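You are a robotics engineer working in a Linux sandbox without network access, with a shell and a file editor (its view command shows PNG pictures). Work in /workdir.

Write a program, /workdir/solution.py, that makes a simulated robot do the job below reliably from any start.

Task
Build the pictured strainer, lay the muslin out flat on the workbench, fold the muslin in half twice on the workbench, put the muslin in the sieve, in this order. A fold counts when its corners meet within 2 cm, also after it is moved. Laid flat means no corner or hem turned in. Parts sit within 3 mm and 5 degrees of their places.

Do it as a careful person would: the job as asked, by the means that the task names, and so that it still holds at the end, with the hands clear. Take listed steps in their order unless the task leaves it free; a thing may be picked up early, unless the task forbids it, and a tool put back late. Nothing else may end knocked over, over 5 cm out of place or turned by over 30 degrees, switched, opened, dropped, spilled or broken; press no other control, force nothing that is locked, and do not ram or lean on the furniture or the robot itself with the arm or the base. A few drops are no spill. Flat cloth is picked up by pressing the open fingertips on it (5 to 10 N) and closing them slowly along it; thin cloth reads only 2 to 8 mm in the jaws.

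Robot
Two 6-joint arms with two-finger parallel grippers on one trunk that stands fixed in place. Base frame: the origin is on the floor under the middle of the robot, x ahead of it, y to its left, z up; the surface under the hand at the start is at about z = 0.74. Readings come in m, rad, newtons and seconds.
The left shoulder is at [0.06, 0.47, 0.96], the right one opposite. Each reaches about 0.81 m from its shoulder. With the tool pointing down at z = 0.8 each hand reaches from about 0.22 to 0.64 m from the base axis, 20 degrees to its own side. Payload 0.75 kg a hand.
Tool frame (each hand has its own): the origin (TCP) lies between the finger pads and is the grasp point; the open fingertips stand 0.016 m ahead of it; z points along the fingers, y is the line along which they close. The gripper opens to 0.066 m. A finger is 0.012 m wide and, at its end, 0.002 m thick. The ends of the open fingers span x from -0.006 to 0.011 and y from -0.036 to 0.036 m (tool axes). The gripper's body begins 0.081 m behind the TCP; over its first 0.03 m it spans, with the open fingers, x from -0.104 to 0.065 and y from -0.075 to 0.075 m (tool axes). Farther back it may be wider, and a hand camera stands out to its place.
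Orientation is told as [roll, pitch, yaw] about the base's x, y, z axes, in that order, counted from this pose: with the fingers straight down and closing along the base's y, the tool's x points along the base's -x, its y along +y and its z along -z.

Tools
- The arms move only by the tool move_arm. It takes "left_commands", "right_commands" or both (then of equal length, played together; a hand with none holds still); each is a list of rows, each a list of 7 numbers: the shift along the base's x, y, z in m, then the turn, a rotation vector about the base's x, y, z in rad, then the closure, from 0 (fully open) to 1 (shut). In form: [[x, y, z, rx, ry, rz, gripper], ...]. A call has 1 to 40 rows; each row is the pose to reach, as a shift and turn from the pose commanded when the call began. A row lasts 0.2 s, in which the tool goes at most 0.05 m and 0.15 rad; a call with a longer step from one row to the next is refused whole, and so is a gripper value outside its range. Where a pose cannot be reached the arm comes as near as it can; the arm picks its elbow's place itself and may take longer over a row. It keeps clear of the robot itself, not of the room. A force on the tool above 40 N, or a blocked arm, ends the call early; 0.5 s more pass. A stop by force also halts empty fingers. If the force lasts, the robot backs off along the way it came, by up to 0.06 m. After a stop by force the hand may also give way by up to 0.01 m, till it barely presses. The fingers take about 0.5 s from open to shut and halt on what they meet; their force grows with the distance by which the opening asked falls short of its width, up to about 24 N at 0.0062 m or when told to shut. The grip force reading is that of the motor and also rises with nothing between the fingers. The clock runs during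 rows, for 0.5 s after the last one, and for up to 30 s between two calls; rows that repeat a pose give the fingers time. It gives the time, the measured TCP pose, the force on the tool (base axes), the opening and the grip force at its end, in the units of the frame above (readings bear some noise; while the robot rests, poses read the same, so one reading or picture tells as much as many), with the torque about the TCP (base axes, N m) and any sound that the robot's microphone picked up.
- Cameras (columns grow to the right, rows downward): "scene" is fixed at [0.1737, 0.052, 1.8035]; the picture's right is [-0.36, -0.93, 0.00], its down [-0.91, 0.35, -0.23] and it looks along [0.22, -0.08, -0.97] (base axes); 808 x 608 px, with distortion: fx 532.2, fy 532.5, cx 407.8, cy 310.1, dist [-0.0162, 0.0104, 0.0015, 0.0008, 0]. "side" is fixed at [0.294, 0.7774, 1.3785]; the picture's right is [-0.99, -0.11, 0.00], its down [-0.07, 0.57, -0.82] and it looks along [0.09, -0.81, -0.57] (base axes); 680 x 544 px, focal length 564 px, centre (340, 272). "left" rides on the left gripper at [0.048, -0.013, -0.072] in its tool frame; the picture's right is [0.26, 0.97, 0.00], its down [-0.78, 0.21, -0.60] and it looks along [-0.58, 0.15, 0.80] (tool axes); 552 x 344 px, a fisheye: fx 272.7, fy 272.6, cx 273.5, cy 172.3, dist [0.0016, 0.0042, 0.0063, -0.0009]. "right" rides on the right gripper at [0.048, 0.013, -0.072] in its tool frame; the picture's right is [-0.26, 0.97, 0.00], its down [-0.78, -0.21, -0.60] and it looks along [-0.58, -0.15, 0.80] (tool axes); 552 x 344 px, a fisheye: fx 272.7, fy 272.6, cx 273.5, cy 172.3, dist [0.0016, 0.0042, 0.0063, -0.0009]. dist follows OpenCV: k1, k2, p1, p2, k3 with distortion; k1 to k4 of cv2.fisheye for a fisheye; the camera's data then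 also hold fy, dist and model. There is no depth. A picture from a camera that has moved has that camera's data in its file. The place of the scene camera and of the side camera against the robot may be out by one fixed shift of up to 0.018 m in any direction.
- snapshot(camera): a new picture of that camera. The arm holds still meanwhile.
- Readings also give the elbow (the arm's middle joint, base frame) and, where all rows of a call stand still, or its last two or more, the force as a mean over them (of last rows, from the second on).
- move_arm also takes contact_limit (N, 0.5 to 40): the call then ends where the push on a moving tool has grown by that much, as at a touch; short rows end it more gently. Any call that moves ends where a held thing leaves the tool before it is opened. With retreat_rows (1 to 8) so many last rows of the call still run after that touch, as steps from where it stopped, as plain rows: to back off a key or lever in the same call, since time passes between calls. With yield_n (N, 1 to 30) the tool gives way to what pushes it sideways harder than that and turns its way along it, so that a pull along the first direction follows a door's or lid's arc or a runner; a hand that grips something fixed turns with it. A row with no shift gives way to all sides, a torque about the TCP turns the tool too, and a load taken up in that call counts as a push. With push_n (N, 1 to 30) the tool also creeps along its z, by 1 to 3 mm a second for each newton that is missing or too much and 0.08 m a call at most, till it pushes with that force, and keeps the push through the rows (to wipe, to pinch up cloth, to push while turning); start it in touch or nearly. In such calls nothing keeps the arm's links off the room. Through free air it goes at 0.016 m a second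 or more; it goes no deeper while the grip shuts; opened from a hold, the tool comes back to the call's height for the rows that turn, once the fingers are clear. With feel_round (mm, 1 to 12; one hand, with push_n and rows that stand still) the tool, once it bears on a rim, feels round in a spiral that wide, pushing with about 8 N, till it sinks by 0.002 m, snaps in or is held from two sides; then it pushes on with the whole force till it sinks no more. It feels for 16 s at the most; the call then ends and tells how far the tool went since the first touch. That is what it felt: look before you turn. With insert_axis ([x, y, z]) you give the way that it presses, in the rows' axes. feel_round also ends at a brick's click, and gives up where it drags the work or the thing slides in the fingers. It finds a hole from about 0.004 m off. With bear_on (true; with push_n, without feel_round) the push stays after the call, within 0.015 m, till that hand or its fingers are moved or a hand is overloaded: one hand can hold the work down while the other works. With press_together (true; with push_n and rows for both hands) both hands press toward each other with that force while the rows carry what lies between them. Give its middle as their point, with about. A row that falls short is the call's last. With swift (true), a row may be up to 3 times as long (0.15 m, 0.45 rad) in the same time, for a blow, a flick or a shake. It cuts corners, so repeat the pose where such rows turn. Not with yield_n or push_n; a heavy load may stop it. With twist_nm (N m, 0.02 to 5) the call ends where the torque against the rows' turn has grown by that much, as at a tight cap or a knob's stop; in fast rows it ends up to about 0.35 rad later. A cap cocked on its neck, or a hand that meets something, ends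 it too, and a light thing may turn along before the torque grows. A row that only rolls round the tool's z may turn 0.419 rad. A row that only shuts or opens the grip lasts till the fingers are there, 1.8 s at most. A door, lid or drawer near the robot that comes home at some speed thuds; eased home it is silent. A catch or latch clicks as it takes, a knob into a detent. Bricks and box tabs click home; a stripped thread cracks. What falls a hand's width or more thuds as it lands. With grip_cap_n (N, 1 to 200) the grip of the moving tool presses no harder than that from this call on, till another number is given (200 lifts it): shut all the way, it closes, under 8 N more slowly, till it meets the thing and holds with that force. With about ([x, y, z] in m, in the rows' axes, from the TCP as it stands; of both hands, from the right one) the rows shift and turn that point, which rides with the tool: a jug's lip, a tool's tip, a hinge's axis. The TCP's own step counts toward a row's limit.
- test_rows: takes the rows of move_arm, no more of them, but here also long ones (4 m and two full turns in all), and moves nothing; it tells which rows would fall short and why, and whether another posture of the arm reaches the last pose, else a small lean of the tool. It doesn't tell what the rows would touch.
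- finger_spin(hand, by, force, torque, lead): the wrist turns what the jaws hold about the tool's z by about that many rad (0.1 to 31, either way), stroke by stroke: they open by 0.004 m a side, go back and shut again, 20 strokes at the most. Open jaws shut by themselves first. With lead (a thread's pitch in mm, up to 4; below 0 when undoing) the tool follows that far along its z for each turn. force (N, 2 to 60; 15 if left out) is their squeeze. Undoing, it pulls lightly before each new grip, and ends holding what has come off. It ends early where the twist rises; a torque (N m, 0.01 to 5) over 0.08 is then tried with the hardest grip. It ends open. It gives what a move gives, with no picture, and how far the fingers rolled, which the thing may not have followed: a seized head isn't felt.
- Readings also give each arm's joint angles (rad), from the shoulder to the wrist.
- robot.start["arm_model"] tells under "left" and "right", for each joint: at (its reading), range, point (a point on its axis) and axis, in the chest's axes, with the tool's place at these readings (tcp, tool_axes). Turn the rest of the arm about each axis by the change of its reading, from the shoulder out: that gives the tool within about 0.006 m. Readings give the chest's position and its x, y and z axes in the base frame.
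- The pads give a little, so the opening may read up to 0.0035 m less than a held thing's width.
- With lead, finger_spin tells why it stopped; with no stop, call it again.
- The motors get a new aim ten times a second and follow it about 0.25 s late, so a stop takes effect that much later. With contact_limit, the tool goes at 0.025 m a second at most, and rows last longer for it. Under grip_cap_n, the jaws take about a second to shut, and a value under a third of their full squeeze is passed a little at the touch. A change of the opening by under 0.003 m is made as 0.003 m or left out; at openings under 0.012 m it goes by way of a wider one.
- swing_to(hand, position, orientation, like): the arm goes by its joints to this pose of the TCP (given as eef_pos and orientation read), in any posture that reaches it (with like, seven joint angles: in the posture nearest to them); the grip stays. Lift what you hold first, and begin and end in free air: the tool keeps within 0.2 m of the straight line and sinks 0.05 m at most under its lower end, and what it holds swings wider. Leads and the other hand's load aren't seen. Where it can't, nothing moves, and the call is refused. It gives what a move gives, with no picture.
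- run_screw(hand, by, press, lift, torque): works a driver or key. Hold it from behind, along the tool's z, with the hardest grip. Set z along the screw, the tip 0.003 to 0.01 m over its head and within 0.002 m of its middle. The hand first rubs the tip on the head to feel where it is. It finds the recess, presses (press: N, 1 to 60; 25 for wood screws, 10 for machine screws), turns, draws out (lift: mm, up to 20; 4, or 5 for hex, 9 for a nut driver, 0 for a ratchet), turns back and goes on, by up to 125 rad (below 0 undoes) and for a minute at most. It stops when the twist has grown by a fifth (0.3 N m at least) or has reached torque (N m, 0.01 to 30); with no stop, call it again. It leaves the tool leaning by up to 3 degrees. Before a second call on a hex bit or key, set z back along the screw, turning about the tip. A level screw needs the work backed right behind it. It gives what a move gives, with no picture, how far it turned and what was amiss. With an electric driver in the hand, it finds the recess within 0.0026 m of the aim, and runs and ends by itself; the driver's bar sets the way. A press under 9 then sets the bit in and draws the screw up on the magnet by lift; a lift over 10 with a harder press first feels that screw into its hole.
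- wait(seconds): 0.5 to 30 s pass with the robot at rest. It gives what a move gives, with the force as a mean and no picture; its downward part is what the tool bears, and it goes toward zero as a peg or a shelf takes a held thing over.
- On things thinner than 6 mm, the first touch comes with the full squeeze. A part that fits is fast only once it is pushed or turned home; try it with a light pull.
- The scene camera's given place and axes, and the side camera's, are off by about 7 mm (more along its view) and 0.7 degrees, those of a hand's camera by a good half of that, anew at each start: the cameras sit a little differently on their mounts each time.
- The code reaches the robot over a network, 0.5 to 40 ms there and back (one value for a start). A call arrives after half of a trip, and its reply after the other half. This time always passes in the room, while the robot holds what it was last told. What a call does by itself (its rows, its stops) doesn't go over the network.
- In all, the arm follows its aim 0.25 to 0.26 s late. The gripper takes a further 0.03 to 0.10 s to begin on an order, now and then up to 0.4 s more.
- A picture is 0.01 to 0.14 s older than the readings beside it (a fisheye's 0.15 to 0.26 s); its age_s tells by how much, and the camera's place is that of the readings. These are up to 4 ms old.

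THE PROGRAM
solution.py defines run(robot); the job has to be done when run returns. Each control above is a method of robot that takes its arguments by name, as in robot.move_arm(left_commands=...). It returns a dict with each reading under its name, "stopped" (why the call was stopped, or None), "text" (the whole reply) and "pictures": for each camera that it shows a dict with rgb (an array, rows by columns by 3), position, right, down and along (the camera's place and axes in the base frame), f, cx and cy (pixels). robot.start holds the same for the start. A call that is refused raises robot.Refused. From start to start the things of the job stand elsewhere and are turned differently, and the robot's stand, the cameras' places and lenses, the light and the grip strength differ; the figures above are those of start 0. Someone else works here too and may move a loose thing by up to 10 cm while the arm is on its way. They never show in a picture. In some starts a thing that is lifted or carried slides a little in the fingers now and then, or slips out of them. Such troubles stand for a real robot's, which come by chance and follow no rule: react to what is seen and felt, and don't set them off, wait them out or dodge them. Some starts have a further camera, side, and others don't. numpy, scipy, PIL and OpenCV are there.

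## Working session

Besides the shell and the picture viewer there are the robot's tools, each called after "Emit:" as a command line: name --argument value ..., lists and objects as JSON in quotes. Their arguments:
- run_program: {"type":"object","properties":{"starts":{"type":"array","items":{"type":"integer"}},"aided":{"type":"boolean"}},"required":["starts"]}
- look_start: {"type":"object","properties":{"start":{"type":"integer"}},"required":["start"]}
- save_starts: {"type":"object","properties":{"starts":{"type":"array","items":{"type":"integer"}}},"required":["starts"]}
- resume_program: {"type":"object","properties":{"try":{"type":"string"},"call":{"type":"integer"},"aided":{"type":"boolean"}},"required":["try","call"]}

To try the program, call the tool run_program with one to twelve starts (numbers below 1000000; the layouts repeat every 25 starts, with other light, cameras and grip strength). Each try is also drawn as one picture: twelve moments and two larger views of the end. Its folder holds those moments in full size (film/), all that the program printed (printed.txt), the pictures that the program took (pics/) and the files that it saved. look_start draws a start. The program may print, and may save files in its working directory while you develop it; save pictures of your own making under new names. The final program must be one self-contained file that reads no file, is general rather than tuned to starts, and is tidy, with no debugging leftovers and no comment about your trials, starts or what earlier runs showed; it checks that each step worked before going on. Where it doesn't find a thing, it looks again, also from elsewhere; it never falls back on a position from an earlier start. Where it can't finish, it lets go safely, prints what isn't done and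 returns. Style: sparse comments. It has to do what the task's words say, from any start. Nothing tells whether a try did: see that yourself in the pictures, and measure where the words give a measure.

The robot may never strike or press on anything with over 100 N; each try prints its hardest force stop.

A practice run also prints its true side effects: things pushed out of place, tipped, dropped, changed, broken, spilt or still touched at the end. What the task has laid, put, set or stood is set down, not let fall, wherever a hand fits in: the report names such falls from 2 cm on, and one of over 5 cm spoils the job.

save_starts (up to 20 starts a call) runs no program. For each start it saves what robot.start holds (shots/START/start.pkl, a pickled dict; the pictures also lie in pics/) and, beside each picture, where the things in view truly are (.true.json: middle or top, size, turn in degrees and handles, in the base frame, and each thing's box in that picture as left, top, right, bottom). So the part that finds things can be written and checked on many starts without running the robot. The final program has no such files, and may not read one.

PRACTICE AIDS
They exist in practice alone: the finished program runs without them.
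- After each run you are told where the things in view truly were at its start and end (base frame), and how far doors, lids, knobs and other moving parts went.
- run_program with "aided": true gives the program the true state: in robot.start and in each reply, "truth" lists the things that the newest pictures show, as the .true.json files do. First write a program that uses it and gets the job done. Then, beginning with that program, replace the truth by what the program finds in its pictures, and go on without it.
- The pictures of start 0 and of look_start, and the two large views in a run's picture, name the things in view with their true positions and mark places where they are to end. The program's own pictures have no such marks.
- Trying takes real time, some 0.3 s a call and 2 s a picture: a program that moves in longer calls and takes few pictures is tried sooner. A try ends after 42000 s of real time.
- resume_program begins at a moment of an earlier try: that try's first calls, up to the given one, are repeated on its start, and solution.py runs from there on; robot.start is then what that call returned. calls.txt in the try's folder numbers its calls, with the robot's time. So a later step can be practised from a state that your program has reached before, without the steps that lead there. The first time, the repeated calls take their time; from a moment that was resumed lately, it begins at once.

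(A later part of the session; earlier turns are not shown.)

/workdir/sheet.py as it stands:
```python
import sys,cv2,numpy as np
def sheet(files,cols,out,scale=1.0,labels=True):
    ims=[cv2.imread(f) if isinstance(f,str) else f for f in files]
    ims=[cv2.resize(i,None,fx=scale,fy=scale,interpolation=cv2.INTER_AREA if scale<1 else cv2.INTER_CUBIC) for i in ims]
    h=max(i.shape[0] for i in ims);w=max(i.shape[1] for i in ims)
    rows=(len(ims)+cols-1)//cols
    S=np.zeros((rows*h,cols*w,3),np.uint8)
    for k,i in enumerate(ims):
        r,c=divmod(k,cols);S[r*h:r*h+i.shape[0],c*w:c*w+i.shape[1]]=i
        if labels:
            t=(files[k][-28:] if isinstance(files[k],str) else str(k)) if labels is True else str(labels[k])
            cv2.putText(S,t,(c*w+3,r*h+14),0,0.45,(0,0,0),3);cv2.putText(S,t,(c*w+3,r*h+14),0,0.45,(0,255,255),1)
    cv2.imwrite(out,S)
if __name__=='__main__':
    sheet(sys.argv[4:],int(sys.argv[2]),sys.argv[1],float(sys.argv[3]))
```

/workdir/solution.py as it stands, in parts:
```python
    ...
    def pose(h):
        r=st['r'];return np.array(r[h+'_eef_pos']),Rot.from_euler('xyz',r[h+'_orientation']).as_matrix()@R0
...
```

Emit:
run_program --starts '[0]' --aided true

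```text
start 0: the program ran to its end; ended at 23 s after 27 calls; force stops 0; side effects: muslin is still touched; picture: runs/003_start0/film.png
truly, at the start (base frame, m): bamboo leg middle [0.314, 0.178, 0.81], turned 91.0 degrees; bamboo leg middle [0.315, 0.118, 0.81], turned 91.0 degrees; bamboo leg middle [0.317, 0.058, 0.81], turned 91.0 degrees; bamboo leg middle [0.318, -0.002, 0.81], turned 91.0 degrees; sieve middle [0.529, 0.282, 0.772], turned -100.0 degrees; muslin middle [0.435, -0.242, 0.758], its own corners [[0.53, -0.269, 0.742], [0.497, -0.192, 0.741], [0.368, -0.155, 0.742], [0.414, -0.341, 0.741]], 26% lying open; workbench top [0.593, -0.23, 0.74], turned 91.0 degrees; sieve top [0.529, 0.282, 0.772], turned 80.0 degrees; parts board middle [0.44, 0.151, 0.75], turned -89.0 degrees; drip stand middle [0.478, 0.032, 0.771], turned -89.0 degrees; basket middle [0.384, -0.605, 0.765], turned -89.0 degrees
truly, at the end (base frame, m): bamboo leg middle [0.314, 0.178, 0.81], turned 91.0 degrees; bamboo leg middle [0.315, 0.118, 0.81], turned 91.0 degrees; bamboo leg middle [0.317, 0.058, 0.81], turned 91.0 degrees; bamboo leg middle [0.318, -0.002, 0.81], turned 91.0 degrees; sieve middle [0.529, 0.282, 0.772], turned -100.0 degrees; muslin middle [0.396, -0.237, 1.018], its own corners [[0.48, -0.238, 0.946], [0.411, -0.18, 0.952], [0.345, -0.203, 0.996], [0.37, -0.283, 0.945]], 16% lying open; workbench top [0.593, -0.23, 0.74], turned 91.0 degrees; sieve top [0.529, 0.282, 0.772], turned 80.0 degrees; folded yellow t-shirt middle [0.437, 0.602, 0.769], turned -87.0 degrees; folded yellow t-shirt middle [0.454, 0.608, 0.749], turned -90.0 degrees; drip stand middle [0.478, 0.032, 0.771], turned -89.0 degrees
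ist_torque: [0.09, -0.31, 0.04]
left_width: 0.0659
left_gripper_force: 0.0
left_joint angles: [0.0, -0.351, 0.0, 1.812, 0.009, 1.705, 0.005]
left_elbow: [0.013, 0.47, 1.262]
right_eef_pos: [0.4086, -0.2402, 1.0597]
right_orientation: [-0.023, 0.036, -0.005]
right_force: [0.5, -0.5, -6.0]
right_wrist_torque: [0.19, -0.13, 0.02]
right_width: 0.0025
right_gripper_force: 24.1
right_joint angles: [0.581, 0.232, 0.0, 1.269, 0.002, 1.684, 0.586]
right_elbow: [0.1659, -0.3999, 1.2379]
right joints allow a turn about the tool's z of: [2.443, -3.491]
chest position: [0.0, -0.0, 0.96]
chest axes: [[1.0, 0.0, 0.0], [0.0, 1.0, 0.0], [0.0, 0.0, 1.0]]
snap right dict_keys(['stopped', 'text', 'taken', 'truth', 'pictures']) 0.96
snap side dict_keys(['stopped', 'text', 'taken', 'truth', 'pictures']) 0.55
snap scene dict_keys(['stopped', 'text', 'taken', 'truth', 'pictures']) 0.86
[{'name': 'bamboo leg', 'centre': [0.314, 0.178, 0.81], 'size': [0.02, 0.02, 0.125], 'yaw': 91.0, 'tilt': 0, 'foot_top_z': [0.748, 0.873]}, {'name': 'bamboo leg', 'centre': [0.315, 0.118, 0.81], 'size': [0.02, 0.02, 0.125], 'yaw': 91.0, 'tilt': 0, 'foot_top_z': [0.748, 0.873]}, {'name': 'bamboo leg', 'centre': [0.317, 0.058, 0.81], 'size': [0.02, 0.02, 0.125], 'yaw': 91.0, 'tilt': 0, 'foot_top_z': [0.748, 0.873]}, {'name': 'bamboo leg', 'centre': [0.318, -0.002, 0.81], 'size': [0.02, 0.02, 0.125], 'yaw': 91.0, 'tilt': 0, 'foot_top_z': [0.748, 0.873]}, {'name': 'sieve', 'centre': [0.529, 0.282, 0.772], 'size': [0.212, 0.212, 0.048], 'yaw': -100.0, 'tilt': 0, 'foot_top_z': [0.748, 0.796]}, {'name': 'muslin', 'centre': [0.396, -0.237, 1.018], 'corners': [[0.314, -0.235, 1.038], [0.357, -0.304, 0.989], [0.478, -0.246, 0.971], [0.422, -0.184, 0.952]], 'top_z': 1.081, 'own_corners': [[0.48, -0.238, 0.946], [0.411, -0.18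, 0.952], [0.345, -0.203, 0.996], [0.37, -0.283, 0.945]], 'lies_open': 0.16}, {'name': 'workbench', 'top': [0.593, -0.23, 0.74], 'size': [1.98, 0.688], 'yaw': 91.0}, {'name': 'sieve', 'top': [0.529, 0.282, 0.772], 'size': [0.194, 0.194], 'yaw': 80.0}, {'name': 'folded yellow t-shirt', 'centre': [0.437, 0.602, 0.769], 'size': [0.286, 0.372, 0.02], 'yaw': -87.0, 'tilt': 0, 'foot_top_z': [0.76, 0.779]}, {'name': 'folded yellow t-shirt', 'centre': [0.454, 0.608, 0.749], 'size': [0.286, 0.372, 0.02], 'yaw': -90.0, 'tilt': 0, 'foot_top_z': [0.736, 0.762]}, {'name': 'drip stand', 'centre': [0.478, 0.032, 0.771], 'size': [0.21, 0.21, 0.046], 'yaw': -89.0, 'tilt': 0, 'foot_top_z': [0.748, 0.794]}]
```

```bash
cd /workdir; ls runs/003_start0 runs/003_start0/*/; cut -c1-260 runs/003_start0/printed.txt | head -70; cat runs/003_start0/calls.txt | cut -c1-150 | head -8
```

```text
runs/003_start0:
calls.txt
film
film.png
pics
printed.txt
solution.py

runs/003_start0/film/:
00_0s.png
01_4s.png
02_4s.png
03_10s.png
04_10s.png
05_16s.png
06_16s.png
07_23s.png
08_23s.png
09_23s.png
10_23s.png
11_23s.png

runs/003_start0/pics/:
000_left.json
000_left.png
000_right.json
000_right.png
000_scene.json
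000_scene.png
000_side.json
000_side.png
003_scene.json
003_scene.png
005_left.json
005_left.png
007_left.json
007_left.png
010_left.json
010_left.png
012_left.json
012_left.png
014_left.json
014_left.png
016_left.json
016_left.png
020_right.json
020_right.png
022_right.json
022_right.png
025_right.json
025_right.png
028_right.json
028_right.png
029_side.json
029_side.png
030_scene.json
030_scene.png
/workdir/runs/003_start0 ['Refused', 'start']
[{'name': 'bamboo leg', 'centre': [0.314, 0.178, 0.81], 'size': [0.02, 0.02, 0.125], 'yaw': 91.0, 'tilt': 0, 'foot_top_z': [0.748, 0.873]}, {'name': 'bamboo leg', 'centre': [0.315, 0.118, 0.81], 'size': [0.02, 0.02, 0.125], 'yaw': 91.0, 'tilt': 0, 'foot_top_z'
go left [0.3  0.47 1.1 ] [0, 0, 0] n 10 -> [0.3026, 0.4684, 1.1024] [-0.012, 0.01, 0.0] [5.6, -0.1, -0.9] 2.6 None [] 3.55
clock: 2.6
left_eef_pos: [0.3026, 0.4684, 1.1024]
left_orientation: [-0.012, 0.01, 0.0]
left_force: [5.6, -0.1, -0.9]
left_wrist_torque: [0.1, -0.3, 0.04]
left_width: 0.0659
left_gripper_force: 0.0
left_joint angles: [-0.003, -0.368, 0.0, 1.803, 0.012, 1.717, -0.002]
left_elbow: [0.0069, 0.4699, 1.261]
right_eef_pos: [0.3477, -0.2329, 1.0049]
right_orientation: [-0.007, 0.007, 0.0]
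right_force: [1.2, -0.1, 0.6]
right_wrist_torque: [-0.01, 0.02, -0.04]
right_width: 0.0659
right_gripper_force: 0.0
right_joint angles: [0.689, 0.066, 0.0, 1.676, 0.0, 1.41, 0.689]
right_elbow: [0.1212, -0.42, 1.255]
left joints allow a turn about the tool's z of: [2.967, -2.967]
chest position: [0.0, -0.0, 0.96]
chest axes: [[1.0, 0.0, 0.0], [0.0, 1.0, 0.0], [0.0, 0.0, 1.0]]
dict_keys(['stopped', 'text', 'clock', 'left_eef_pos', 'left_orientation', 'left_force', 'left_wrist_torque', 'left_width', 'left_gripper_force', 'left_joint angles', 'left_elbow', 'right_eef_pos', 'right_orientation', 'right_force', 'right_wrist_torque', 'rig
go right [ 0.3  -0.47  1.1 ] [0, 0, 0] n 7 -> [0.3035, -0.4675, 1.0952] [0.005, 0.023, 0.002] [1.4, 0.0, -6.8] 4.5 None [] 2.74
snap scene dict_keys(['stopped', 'text', 'taken', 'truth', 'pictures']) 0.9
taken
go left [0.428 0.122 1.021] [0, 0, 0] n 10 -> [0.4242, 0.1254, 1.0204] [0.007, -0.01, -0.009] [-11.9, 10.7, -6.2] 7.0 None [] 4.1
snap left dict_keys(['stopped', 'text', 'taken', 'truth', 'pictures']) 0.64
go left [0.393 0.117 0.931] [0, 0, 0] n 3 -> [0.393, 0.116, 0.9166] [0.028, 0.016, 0.009] [11.2, -11.5, 0.2] 8.3 None [] 1.67
snap left dict_keys(['stopped', 'text', 'taken', 'truth', 'pictures']) 0.65
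go left [0.315 0.178 0.93 ] [0, 0, 0] n 3 -> [0.3165, 0.1766, 0.9387] [-0.007, -0.007, -0.002] [7.9, -8.6, 0.0] 9.5 None [] 2.43
snap left dict_keys(['stopped', 'text', 'taken', 'truth', 'pictures']) 0.83
go left [0.315 0.178 0.9  ] [0, 0, 0] n 1 -> [0.3142, 0.1779, 0.9144] [-0.03, -0.021, 0.0] [0.1, -1.1, 3.5] 10.2 None [] 0.76
snap left dict_keys(['stopped', 'text', 'taken', 'truth', 'pictures']) 0.57
go left [0.315 0.178 0.9  ] [0, 0, 0] n 1 -> [0.3132, 0.1801, 0.8966] [0.007, 0.005, -0.002] [-5.1, 5.1, 0.6] 11.0 None [] 0.79
snap left dict_keys(['stopped', 'text', 'taken', 'truth', 'pictures']) 0.58
go left [0.43 0.28 0.92] [0, 0, 0] n 4 -> [0.4278, 0.2792, 0.9176] [0.002, 0.002, 0.002] [-9.0, 4.8, -1.6] 12.3 None [] 1.74
snap left dict_keys(['stopped', 'text', 'taken', 'truth', 'pictures']) 0.73
go left [0.3  0.47 1.1 ] [0, 0, 0] n 8 -> [0.3069, 0.4678, 1.0943] [-0.009, 0.023, 0.003] [1.7, 0.0, -5.5] 14.4 None [] 3.02
go right [ 0.435 -0.242  0.958] [0, 0, 0] n 8 -> [0.4279, -0.2469, 0.9638] [0.0, -0.019, -0.002] [-9.4, -6.1, -1.5] 16.5 None [] 2.72
snap right dict_keys(['stopped', 'text', 'taken', 'truth', 'pictures']) 0.86
go right [ 0.435 -0.242  0.858] [0, 0, 0] n 3 -> [0.4388, -0.239, 0.8632] [0.004, -0.017, -0.002] [1.2, 2.0, 4.3] 17.6 None [] 1.83
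snap right dict_keys(['stopped', 'text', 'taken', 'truth', 'pictures']) 0.64
go right [ 0.435 -0.242  0.768] [0, 0, 0] n 5 -> [0.4351, -0.2407, 0.7679] [-0.002, 0.002, 0.011] [2.1, 1.1, 3.8] 19.1 None [] 3.57
go right [ 0.435 -0.242  0.768] [0, 0, 0] n 1 -> [0.4341, -0.2428, 0.7647] [-0.002, 0.0, -0.003] [-1.9, -1.1, 2.5] 20.4 None [] 7.1
clock: 20.4
left_eef_pos: [0.3065, 0.4684, 1.0953]
left_orientation: [-0.009, 0.025, 0.005]
left_force: [2.0, 0.2, -5.7]
left_wrist_torque: [0.04, -0.29, 0.06]
left_width: 0.0659
left_gripper_force: 0.0
left_joint angles: [0.0, -0.351, 0.0, 1.812, 0.009, 1.705, 0.005]
left_elbow: [0.013, 0.47, 1.262]
right_eef_pos: [0.4341, -0.2428, 0.7647]
right_orientation: [-0.002, 0.0, -0.003]
right_force: [-1.9, -1.1, 2.5]
right_wrist_torque: [0.03, -0.1, 0.03]
right_width: 0.0108
right_gripper_force: 0.0
right_joint angles: [0.546, 0.611, 0.0, 1.721, -0.002, 0.812, 0.552]
right_elbow: [0.2489, -0.3552, 1.1711]
right joints allow a turn about the tool's z of: [2.443, -3.491]
chest position: [0.0, -0.0, 0.96]
chest axes: [[1.0, 0.0, 0.0], [0.0, 1.0, 0.0], [0.0, 0.0, 1.0]]
snap right dict_keys(['stopped', 'text', 'taken', 'truth', 'pictures']) 0.77
go right [ 0.405 -0.242  1.078] [0, 0, 0] n 8 -> [0.4086, -0.2402, 1.0597] [-0.023, 0.036, -0.005] [0.5, -0.5, -6.0] 22.5 None [] 15.38
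clock: 22.5
left_eef_pos: [0.3065, 0.4684, 1.0953]
1 2.6 s move_arm
2 4.5 s move_arm
3 4.5 s snapshot
4 7.0 s move_arm
5 7.0 s snapshot
6 8.3 s move_arm
7 8.3 s snapshot
8 9.5 s move_arm
```

View /workdir/runs/003_start0/film.png

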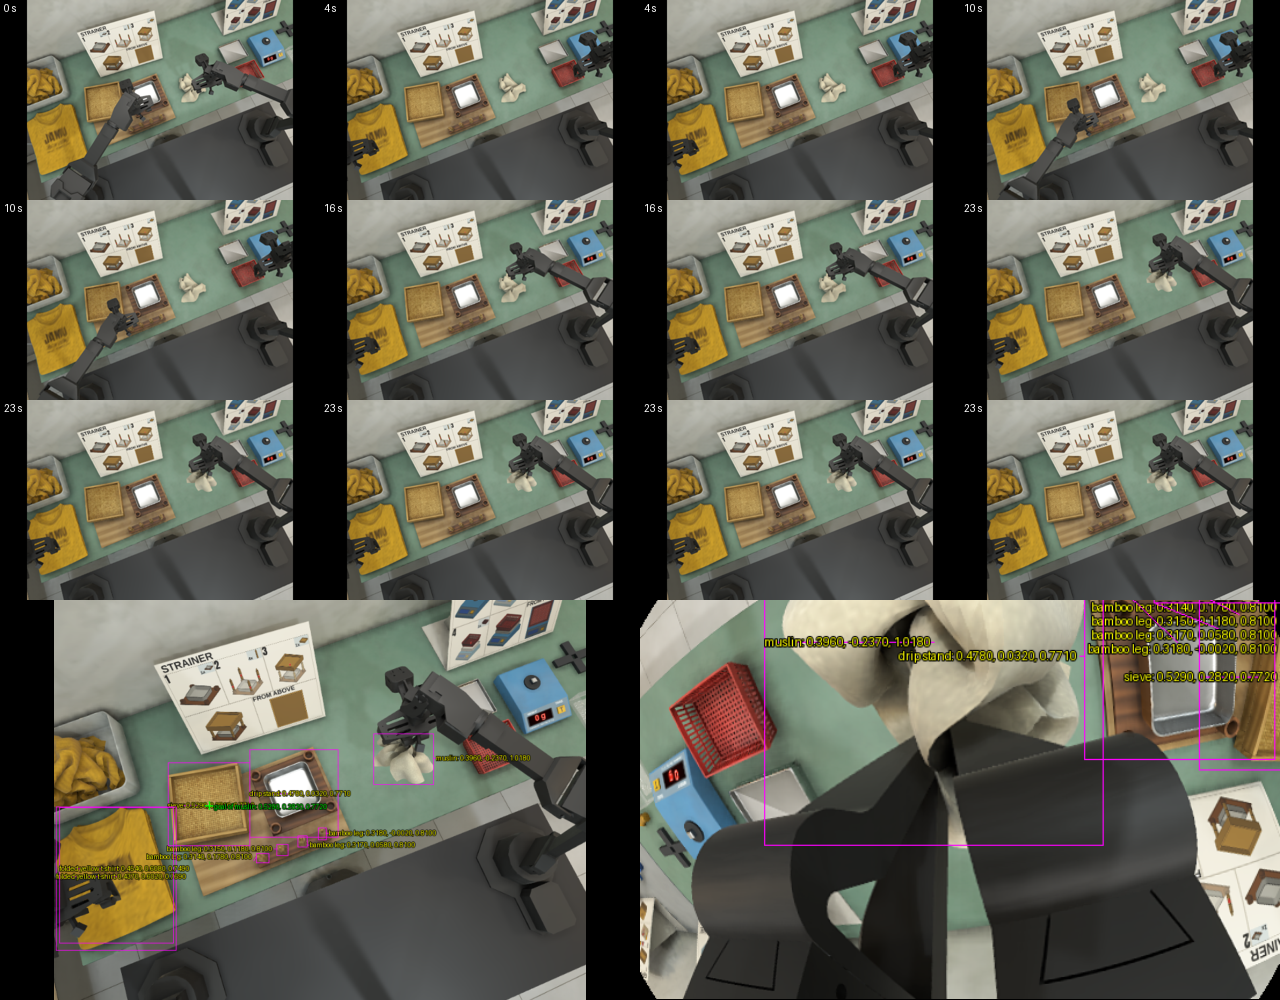

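```bash
cd /workdir; R=runs/003_start0/pics; python3 sheet.py v/a.png 3 1.15 $R/{005,007,010,012,014,016}_left.png;  python3 - <<'E'
import cv2
from sheet import sheet
R='runs/003_start0/pics/'
sheet([R+'020_right.png',R+'022_right.png',cv2.resize(cv2.imread(R+'029_side.png')[60:232,220:496],None,fx=2,fy=2)],3,'v/b.png',1.15)
E
```

```text
(no output)
```

View /workdir/v/a.png

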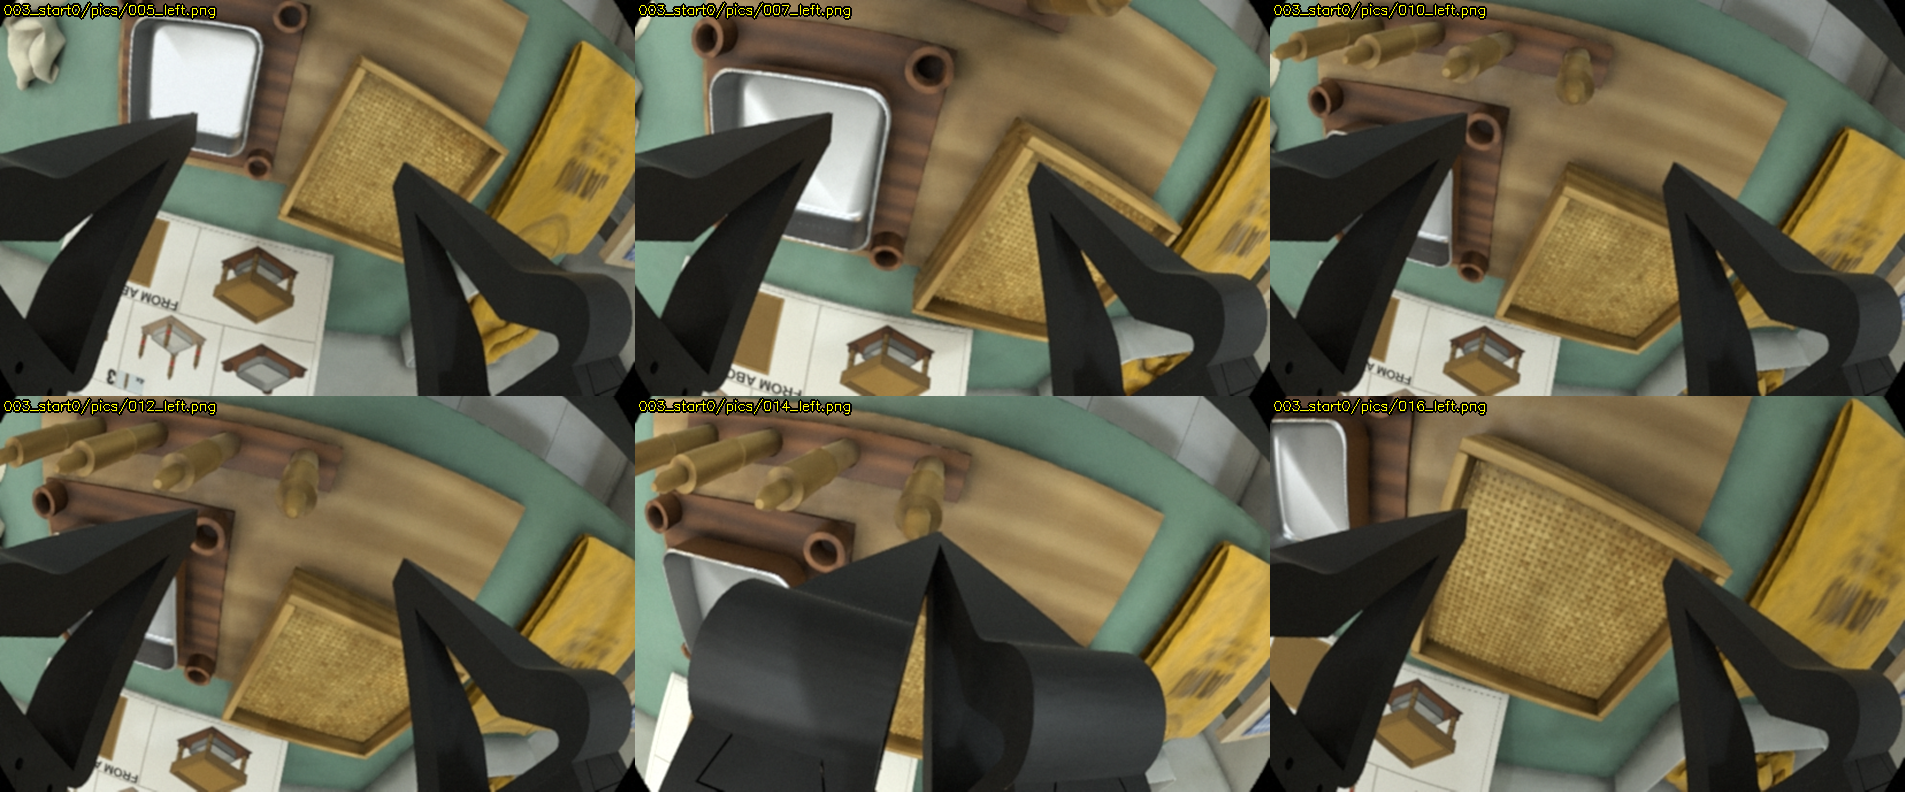

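View /workdir/v/b.png

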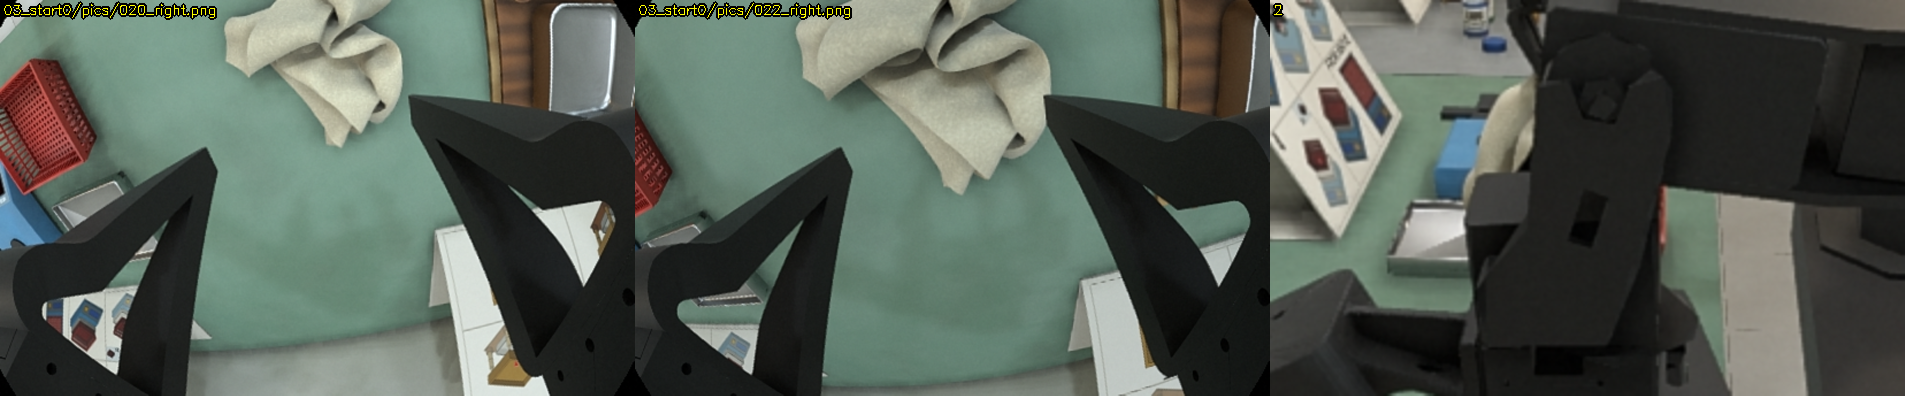

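```bash
cd /workdir; mkdir -p src; cat > src/base.py <<'E'
import time

import cv2
import numpy as np
from scipy import ndimage, optimize
from scipy.spatial.transform import Rotation

BENCH = 0.74
TIP = 0.016
GAPE = 0.066
UP = np.array([0.0, 0.0, 1.0])
DOWN = np.diag([-1.0, 1.0, -1.0])


class Failure(Exception):
    pass


def unit(v):
    v = np.asarray(v, float)
    return v / np.maximum(np.linalg.norm(v, axis=-1, keepdims=True), 1e-12)


def norm(v):
    return np.linalg.norm(v, axis=-1)


def rot(v):
    return Rotation.from_rotvec(v).as_matrix()


def rotvec(R):
    return Rotation.from_matrix(R).as_rotvec()


def rotz(a):
    return rot([0.0, 0.0, a])


def wrap(a, period=2 * np.pi):
    return (a + period / 2) % period - period / 2


def heading(v):
    return np.arctan2(v[1], v[0])


def toward(a):
    return np.array([np.cos(a), np.sin(a)])


def at(xy, z):
    xy = np.asarray(xy, float)
    return np.concatenate([xy[..., :2], np.broadcast_to(z, xy.shape[:-1])[..., None]], -1)


def frame(R, p):
    T = np.eye(4)
    T[:3, :3], T[:3, 3] = R, p
    return T


def apply(T, points):
    return np.asarray(points, float) @ T[:3, :3].T + T[:3, 3]


inv = np.linalg.inv


class View:
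    """A picture with its lens and its camera's pose."""

    def __init__(self, data):
        self.rgb = np.ascontiguousarray(data['rgb'])
        self.h, self.w = self.rgb.shape[:2]
        axes = np.array([data['right'], data['down'], data['along']], float).T
        self.pose = frame(Rotation.from_matrix(axes).as_matrix(), data['position'])
        self.f = np.array([data['f'], data.get('fy', data['f'])], float)
        self.c = np.array([data['cx'], data['cy']], float)
        self.fisheye = data.get('model') == 'fisheye'
        self.dist = np.asarray(data.get('dist', np.zeros(5)), float)

    @property
    def eye(self):
        return self.pose[:3, 3]

    def _bend(self, xy):
        k1, k2, p1, p2, k3 = self.dist
        x, y = xy[..., 0], xy[..., 1]
        r2 = np.minimum(x * x + y * y, 2.0)
        g = 1 + r2 * (k1 + r2 * (k2 + r2 * k3))
        return np.stack([x * g + 2 * p1 * x * y + p2 * (r2 + 2 * x * x),
                         y * g + p1 * (r2 + 2 * y * y) + 2 * p2 * x * y], -1)

    def _gain(self, angle):
        a, k = angle * angle, self.dist
        return 1 + a * (k[0] + a * (k[1] + a * (k[2] + a * k[3])))

    def lens(self, q):
        if self.fisheye:
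            r = np.maximum(np.hypot(q[..., 0], q[..., 1]), 1e-9)
            angle = np.minimum(np.arctan2(r, q[..., 2]), 1.6)
            xy = q[..., :2] * (angle * self._gain(angle) / r)[..., None]
        else:
            xy = self._bend(q[..., :2] / np.maximum(q[..., 2:], 1e-3))
        return xy * self.f + self.c

    def project(self, points):
        return self.lens((np.asarray(points, float) - self.eye) @ self.pose[:3, :3])

    def rays(self, pixels):
        seen = (np.asarray(pixels, float) - self.c) / self.f
        if self.fisheye:
            r = np.maximum(norm(seen), 1e-9)
            angle = r
            for _ in range(6):
                angle = r / self._gain(angle)
            q = np.concatenate([seen * (np.sin(angle) / r)[..., None], np.cos(angle)[..., None]], -1)
        else:
            xy = seen
            for _ in range(6):
                xy = xy + seen - self._bend(xy)
            q = unit(at(xy, 1.0))
        return q @ self.pose[:3, :3].T

    def ground(self, pixels, z):
        d = self.rays(pixels)
        return self.eye + d * ((z - self.eye[2]) / np.minimum(d[..., 2], -1e-3))[..., None]

    def inside(self, pixels, margin=2):
        u, v = pixels[..., 0], pixels[..., 1]
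        return (u > margin) & (v > margin) & (u < self.w - 1 - margin) & (v < self.h - 1 - margin)


def sample(image, pixels, border=cv2.BORDER_REPLICATE):
    """Bilinear values of an image at a 2-d array of pixels."""
    pixels = np.asarray(pixels, np.float32)
    return cv2.remap(image, pixels, None, cv2.INTER_LINEAR, borderMode=border)


class Plan:
    """A raster over a level plane; rows run along -x and columns along -y."""

    def __init__(self, low, high, step):
        self.high, self.step = np.asarray(high, float), step
        self.shape = tuple(np.round((self.high - low) / step).astype(int))

    def world(self, cells):
        return self.high - np.asarray(cells, float)[..., ::-1] * self.step

    def cell(self, xy):
        return ((self.high - np.asarray(xy, float)[..., :2]) / self.step)[..., ::-1]

    def grid(self):
        return self.world(np.stack(np.meshgrid(np.arange(self.shape[1]), np.arange(self.shape[0])), -1))

    def draw(self, view, z, image=None):
        image = view.rgb if image is None else image
        return sample(image, view.project(at(self.grid(), z)), cv2.BORDER_CONSTANT)
E
cat > src/arm0.py <<'E'


class Arm:
    def __init__(self, robot, name):
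        self.robot, self.name = robot, name
        self.read(robot.start)
        self.aim = self.pose.copy()
        self.grip = 1.0 if self.width < 0.02 else 0.0
        self.shoulder = np.array([0.06, 0.47 if name == 'left' else -0.47, 0.96])

    def read(self, r):
        n = self.name
        self.reply = r
        self.pose = frame(Rotation.from_euler('xyz', r[n + '_orientation']).as_matrix() @ DOWN, r[n + '_eef_pos'])
        self.force = np.array(r[n + '_force'])
        self.width = r[n + '_width']
        self.joints = np.array(r[n + '_joint angles'])

    @property
    def p(self):
        return self.pose[:3, 3].copy()

    def send(self, poses, grips, **options):
        rows = [[*(T[:3, 3] - self.aim[:3, 3]), *rotvec(T[:3, :3] @ self.aim[:3, :3].T), g] for T, g in zip(poses, grips)]
        t=time.time()
        r = self.robot.move_arm(**{self.name + '_commands': [[float(v) for v in row] for row in rows]}, **options)
        self.read(r)
        self.aim = self.pose.copy() if r['stopped'] or 'push_n' in options else poses[-1].copy()
        self.grip = grips[-1]
        print(self.name,len(rows),options,'aim',np.round(poses[-1][:3,3],4),'at',np.round(self.p,4),r[self.name+'_orientation'],'F',self.force,'w',self.width,r['clock'],r['stopped'],round(time.time()-t,1))
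        extra=[l for l in r['text'].split('\n') if not l.startswith(('left','right','chest','clock'))]
        if extra: print('   ',extra)
        return r

    def path(self, points, R=None, grip=None, step=0.04, hold=0, **options):
        grip = self.grip if grip is None else grip
        poses = []
        last = self.aim
        for p in points:
            T = p if np.shape(p) == (4, 4) else frame(last[:3, :3] if R is None else R, p)
            d, w = T[:3, 3] - last[:3, 3], rotvec(T[:3, :3] @ last[:3, :3].T)
            n = int(max(1, np.ceil(norm(d) / step), np.ceil(norm(w) / 0.14)))
            poses += [frame(rot(w * k / n) @ last[:3, :3], last[:3, 3] + d * k / n) for k in range(1, n + 1)]
            last = T
        poses += [last] * hold
        for i in range(0, len(poses), 40):
            r = self.send(poses[i:i + 40], [grip] * len(poses[i:i + 40]), **options)
            if r['stopped']:
                break
        return r

    def go(self, p, R=None, **options):
        return self.path([p], R, **options)

    def tool(self, p, yaw, reach=0.58):
        """Fingers down at this yaw, leaning out only as far as the reach needs."""
        out = unit(at(np.asarray(p)[:2] - self.shoulder[:2], 0.0))
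        for lean in np.radians(np.arange(0, 91, 3)):
            R = rot(np.cross(out, UP) * lean) @ rotz(yaw) @ DOWN
            if norm(p - 0.2 * R[:, 2] - self.shoulder) < reach:
                break
        return R
E
cat > src/dev.py <<'E'


import pickle
LOG=[]
def snap(robot,cam,tag=''):
    r=robot.snapshot(camera=cam)
    T=r.get('truth') or []
    m=[t for t in T if t['name']=='muslin']
    print('snap',cam,tag,(m[0]['own_corners'],m[0]['lies_open'],m[0]['top_z']) if m else '')
    LOG.append((cam,tag,r['pictures'][cam],T))
    pickle.dump(LOG[-1],open('snap%03d.pkl'%len(LOG),'wb'))
    return View(r['pictures'][cam]),{t['name']:t for t in T[::-1]}
E
cat > src/exp1.py <<'E'

def pinch(arm,xy,yaw,gap=0.04,z=BENCH,push=7):
    p=at(xy,z+TIP)
    R=arm.tool(p,yaw)
    g=1-gap/GAPE
    arm.go(p+[0,0,0.08],R,grip=g)
    arm.go(p+[0,0,0.004]+at(arm.aim[:2,3]-arm.p[:2],0),R,step=0.02)
    arm.send([arm.aim]*5,[g]*5,push_n=push)
    arm.send([arm.aim]*7,list(np.linspace(g,1,6)[1:])+[1,1],push_n=push)

def run(robot):
    L,R=Arm(robot,'left'),Arm(robot,'right')
    L.go([0.2,0.55,1.1],DOWN)
    R.go([0.25,-0.55,1.1],DOWN)
    v,T=snap(robot,'scene','start')
    b=np.array(T['drip stand']['centre']);yaw=np.radians(T['drip stand']['yaw']+90)
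    Z=lambda u,w:b[:2]+rotz(yaw)[:2,:2]@[u,w-0.34]
    C=np.array(T['muslin']['own_corners']);c=np.array(T['muslin']['centre'])
    k=np.argmax(norm(C[:,:2]-c[:2]))
    for it,(A,B) in enumerate([(Z(0.1,-0.05),Z(-0.17,0.12)),(Z(-0.12,0.08),Z(0.16,-0.1))]):
        d=unit(c[:2]-C[k,:2])
        pinch(R,C[k,:2]+0.022*d,wrap(heading(d)+np.pi/2-0.5,np.pi)+0.5)
        snap(robot,'right','pinched')
        top=at(A,1.22)
        R.path([R.aim[:3,3]+[0,0,0.2],frame(R.tool(top,0.5),top)],step=0.05)
        snap(robot,'scene','hang');snap(robot,'side','hang');snap(robot,'right','hang')
        e=at(B,0.78)
        mid=at(A*0.8+B*0.2,1.05)
        R.path([frame(R.tool(mid,0.5),mid),frame(R.tool(e,0.5),e)],step=0.04)
        R.go(e,grip=0.3)
        R.path([e+[0,0,0.1],frame(DOWN,[0.25,-0.55,1.1])],step=0.05)
        v,T=snap(robot,'scene','laid')
        C=np.array(T['muslin']['own_corners']);c=np.array(T['muslin']['centre'])
        k=(k+2)%4
E
cat src/base.py src/arm0.py src/dev.py src/exp1.py > solution.py
```

```text
(no output)
```

Emit:
run_program --starts '[0,3,4,7]' --aided true

```text
start 0: the program crashed; ended at 6 s after 3 calls; force stops 0; side effects: none; picture: runs/004_start0/film.png
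truly, at the start (base frame, m): bamboo leg middle [0.314, 0.178, 0.81], turned 91.0 degrees; bamboo leg middle [0.315, 0.118, 0.81], turned 91.0 degrees; bamboo leg middle [0.317, 0.058, 0.81], turned 91.0 degrees; bamboo leg middle [0.318, -0.002, 0.81], turned 91.0 degrees; sieve middle [0.529, 0.282, 0.772], turned -100.0 degrees; muslin middle [0.435, -0.242, 0.758], its own corners [[0.53, -0.269, 0.742], [0.497, -0.192, 0.741], [0.368, -0.155, 0.742], [0.414, -0.341, 0.741]], 26% lying open; workbench top [0.593, -0.23, 0.74], turned 91.0 degrees; sieve top [0.529, 0.282, 0.772], turned 80.0 degrees; parts board middle [0.44, 0.151, 0.75], turned -89.0 degrees; drip stand middle [0.478, 0.032, 0.771], turned -89.0 degrees; basket middle [0.384, -0.605, 0.765], turned -89.0 degrees
truly, at the end (base frame, m): bamboo leg middle [0.314, 0.178, 0.81], turned 91.0 degrees; bamboo leg middle [0.315, 0.118, 0.81], turned 91.0 degrees; bamboo leg middle [0.317, 0.058, 0.81], turned 91.0 degrees; bamboo leg middle [0.318, -0.002, 0.81], turned 91.0 degrees; sieve middle [0.529, 0.282, 0.772], turned -100.0 degrees; muslin middle [0.435, -0.242, 0.758], its own corners [[0.53, -0.269, 0.742], [0.497, -0.192, 0.741], [0.368, -0.155, 0.742], [0.414, -0.341, 0.741]], 26% lying open; workbench top [0.593, -0.23, 0.74], turned 91.0 degrees; sieve top [0.529, 0.282, 0.772], turned 80.0 degrees; basket middle [0.384, -0.605, 0.765], turned -89.0 degrees; folded yellow t-shirt middle [0.437, 0.602, 0.769], turned -87.0 degrees; folded yellow t-shirt middle [0.454, 0.608, 0.749], turned -90.0 degrees
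left 13 {} aim [0.2  0.55 1.1 ] at [0.1991 0.5495 1.1074] [-0.014, -0.007, 0.0] F [-2.9 -2.7 -7.2] w 0.0659 3.3 None 3.4
right 9 {} aim [ 0.25 -0.55  1.1 ] at [ 0.2519 -0.5482  1.0981] [0.019, 0.016, 0.0] F [ 1.4 -0.6 -6.7] w 0.0659 5.6 None 3.2
snap scene start ([[0.53, -0.269, 0.742], [0.497, -0.192, 0.741], [0.368, -0.155, 0.742], [0.414, -0.341, 0.741]], 0.26, 0.791)
Traceback (most recent call last):
  File "solution.py", line 249, in run
    b=np.array(T['drip stand']['centre']);yaw=np.radians(T['drip stand']['yaw']+90)
               ~^^^^^^^^^^^^^^
KeyError: 'drip stand'

start 3: the program crashed; ended at 5 s after 3 calls; force stops 0; side effects: none; picture: runs/004_start3/film.png
truly, at the start (base frame, m): bamboo leg middle [0.389, 0.159, 0.81], turned 90.0 degrees; bamboo leg middle [0.389, 0.099, 0.81], turned 90.0 degrees; bamboo leg middle [0.39, 0.039, 0.81], turned 90.0 degrees; bamboo leg middle [0.39, -0.021, 0.81], turned 90.0 degrees; sieve middle [0.617, 0.281, 0.772], turned -86.0 degrees; muslin middle [0.439, -0.291, 0.76], its own corners [[0.523, -0.286, 0.746], [0.464, -0.236, 0.741], [0.362, -0.235, 0.741], [0.435, -0.39, 0.741]], 22% lying open; workbench top [0.66, -0.255, 0.74], turned 90.0 degrees; sieve top [0.617, 0.281, 0.772], turned 94.0 degrees; parts board middle [0.514, 0.13, 0.75], turned -90.0 degrees; drip stand middle [0.55, 0.01, 0.771], turned -90.0 degrees; basket middle [0.442, -0.626, 0.765], turned -90.0 degrees
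truly, at the end (base frame, m): bamboo leg middle [0.389, 0.159, 0.81], turned 90.0 degrees; bamboo leg middle [0.389, 0.099, 0.81], turned 90.0 degrees; bamboo leg middle [0.39, 0.039, 0.81], turned 90.0 degrees; bamboo leg middle [0.39, -0.021, 0.81], turned 90.0 degrees; sieve middle [0.617, 0.281, 0.772], turned -86.0 degrees; muslin middle [0.439, -0.291, 0.76], its own corners [[0.523, -0.286, 0.746], [0.464, -0.236, 0.741], [0.362, -0.235, 0.741], [0.435, -0.39, 0.741]], 22% lying open; workbench top [0.66, -0.255, 0.74], turned 90.0 degrees; sieve top [0.617, 0.281, 0.772], turned 94.0 degrees; basket middle [0.442, -0.626, 0.765], turned -90.0 degrees
left 13 {} aim [0.2  0.55 1.1 ] at [0.2001 0.5479 1.1072] [-0.018, -0.008, -0.004] F [-3.1 -2.3 -6.5] w 0.0661 3.2 None 3.5
right 7 {} aim [ 0.25 -0.55  1.1 ] at [ 0.2528 -0.5513  1.103 ] [0.012, -0.002, 0.0] F [ 7.8 -2.4  4.7] w 0.0661 5.2 None 2.3
snap scene start ([[0.523, -0.286, 0.746], [0.464, -0.236, 0.741], [0.362, -0.235, 0.741], [0.435, -0.39, 0.741]], 0.22, 0.79)
Traceback (most recent call last):
  File "solution.py", line 249, in run
    b=np.array(T['drip stand']['centre']);yaw=np.radians(T['drip stand']['yaw']+90)
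               ~^^^^^^^^^^^^^^
KeyError: 'drip stand'

start 4: the program crashed; ended at 6 s after 3 calls; force stops 0; side effects: none; picture: runs/004_start4/film.png
truly, at the start (base frame, m): bamboo leg middle [0.324, 0.265, 0.81], turned 93.0 degrees; bamboo leg middle [0.327, 0.205, 0.81], turned 93.0 degrees; bamboo leg middle [0.33, 0.145, 0.81], turned 93.0 degrees; bamboo leg middle [0.333, 0.086, 0.81], turned 93.0 degrees; sieve middle [0.48, 0.363, 0.772], turned -87.0 degrees; muslin middle [0.525, -0.177, 0.761], its own corners [[0.617, -0.199, 0.753], [0.577, -0.119, 0.74], [0.462, -0.1, 0.741], [0.528, -0.247, 0.741]], 23% lying open; workbench top [0.613, -0.136, 0.74], turned 93.0 degrees; sieve top [0.48, 0.363, 0.772], turned 93.0 degrees; drip stand middle [0.491, 0.123, 0.771], turned -87.0 degrees; parts board middle [0.451, 0.241, 0.75], turned -87.0 degrees; leaflet middle [0.779, 0.214, 0.873], turned -76.0 degrees
truly, at the end (base frame, m): bamboo leg middle [0.324, 0.265, 0.81], turned 93.0 degrees; bamboo leg middle [0.327, 0.205, 0.81], turned 93.0 degrees; bamboo leg middle [0.33, 0.145, 0.81], turned 93.0 degrees; bamboo leg middle [0.333, 0.086, 0.81], turned 93.0 degrees; sieve middle [0.48, 0.363, 0.772], turned -87.0 degrees; muslin middle [0.525, -0.177, 0.761], its own corners [[0.617, -0.199, 0.753], [0.577, -0.119, 0.74], [0.462, -0.1, 0.741], [0.528, -0.247, 0.741]], 23% lying open; workbench top [0.613, -0.136, 0.74], turned 93.0 degrees; sieve top [0.48, 0.363, 0.772], turned 93.0 degrees; basket middle [0.412, -0.516, 0.765], turned -87.0 degrees; folded yellow t-shirt middle [0.437, 0.692, 0.769], turned -86.0 degrees
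left 12 {} aim [0.2  0.55 1.1 ] at [0.2046 0.548  1.1026] [-0.023, 0.004, -0.002] F [ 1.3 -0.4 -6.4] w 0.066 3.0 None 4.9
right 12 {} aim [ 0.25 -0.55  1.1 ] at [ 0.2452 -0.5494  1.1034] [0.017, -0.004, 0.002] F [-4.7  2.7 -6.1] w 0.066 5.9 None 5.0
snap scene start ([[0.617, -0.199, 0.753], [0.577, -0.119, 0.74], [0.462, -0.1, 0.741], [0.528, -0.247, 0.741]], 0.23, 0.801)
Traceback (most recent call last):
  File "solution.py", line 249, in run
    b=np.array(T['drip stand']['centre']);yaw=np.radians(T['drip stand']['yaw']+90)
               ~^^^^^^^^^^^^^^
KeyError: 'drip stand'

start 7: the program crashed; ended at 5 s after 3 calls; force stops 0; side effects: none; picture: runs/004_start7/film.png
truly, at the start (base frame, m): bamboo leg middle [0.333, 0.177, 0.81], turned 92.0 degrees; bamboo leg middle [0.335, 0.117, 0.81], turned 92.0 degrees; bamboo leg middle [0.338, 0.057, 0.81], turned 92.0 degrees; bamboo leg middle [0.341, -0.003, 0.81], turned 92.0 degrees; sieve middle [0.527, 0.3, 0.772], turned -179.0 degrees; muslin middle [0.421, -0.257, 0.759], its own corners [[0.503, -0.301, 0.753], [0.475, -0.23, 0.741], [0.354, -0.194, 0.743], [0.378, -0.354, 0.741]], 24% lying open; workbench top [0.62, -0.226, 0.74], turned 92.0 degrees; sieve top [0.527, 0.3, 0.772], turned 1.0 degrees; parts board middle [0.459, 0.152, 0.75], turned -88.0 degrees; drip stand middle [0.499, 0.034, 0.771], turned -88.0 degrees; basket middle [0.417, -0.605, 0.765], turned -88.0 degrees; steel platter middle [0.592, -0.598, 0.752], turned -88.0 degrees
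truly, at the end (base frame, m): bamboo leg middle [0.333, 0.177, 0.81], turned 92.0 degrees; bamboo leg middle [0.335, 0.117, 0.81], turned 92.0 degrees; bamboo leg middle [0.338, 0.057, 0.81], turned 92.0 degrees; bamboo leg middle [0.341, -0.003, 0.81], turned 92.0 degrees; sieve middle [0.527, 0.3, 0.772], turned -179.0 degrees; muslin middle [0.421, -0.257, 0.759], its own corners [[0.503, -0.301, 0.753], [0.475, -0.23, 0.741], [0.354, -0.194, 0.743], [0.378, -0.354, 0.741]], 24% lying open; workbench top [0.62, -0.226, 0.74], turned 92.0 degrees; sieve top [0.527, 0.3, 0.772], turned 1.0 degrees; basket middle [0.417, -0.605, 0.765], turned -88.0 degrees; folded yellow t-shirt middle [0.448, 0.603, 0.769], turned -86.0 degrees; folded yellow t-shirt middle [0.465, 0.609, 0.749], turned -89.0 degrees
left 13 {} aim [0.2  0.55 1.1 ] at [0.1986 0.5464 1.1064] [-0.025, -0.005, -0.002] F [-1.7 -0.9 -6.2] w 0.066 3.2 None 4.0
right 8 {} aim [ 0.25 -0.55  1.1 ] at [ 0.2548 -0.5497  1.1031] [0.012, -0.002, 0.0] F [ 6.1 -2.5  1.2] w 0.066 5.3 None 3.1
snap scene start ([[0.503, -0.301, 0.753], [0.475, -0.23, 0.741], [0.354, -0.194, 0.743], [0.378, -0.354, 0.741]], 0.24, 0.79)
Traceback (most recent call last):
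  File "solution.py", line 249, in run
    b=np.array(T['drip stand']['centre']);yaw=np.radians(T['drip stand']['yaw']+90)
               ~^^^^^^^^^^^^^^
KeyError: 'drip stand'
```

```bash
cd /workdir; ls runs
```

```text
003_start0
004_start0
004_start3
004_start4
004_start7
```

```bash
cd /workdir; python3 - <<'E'
s=open('src/dev.py').read()
s=s.replace("LOG=[]\n","LOG=[]\nKNOWN={}\ndef print(*a):\n    with open('log.txt','a') as f: f.write(' '.join(str(x) for x in a)+'\\n')\n")
s=s.replace("    return View(r['pictures'][cam]),{t['name']:t for t in T[::-1]}","    for t in (robot.start.get('truth') or [])[::-1]:\n        if t['name'] not in KNOWN: KNOWN[t['name']]=t\n    KNOWN.update({t['name']:t for t in T[::-1]})\n    return View(r['pictures'][cam]),dict(KNOWN)")
open('src/dev.py','w').write(s)
E
cat src/base.py src/arm0.py src/dev.py src/exp1.py > solution.py
```

```text
(no output)
```

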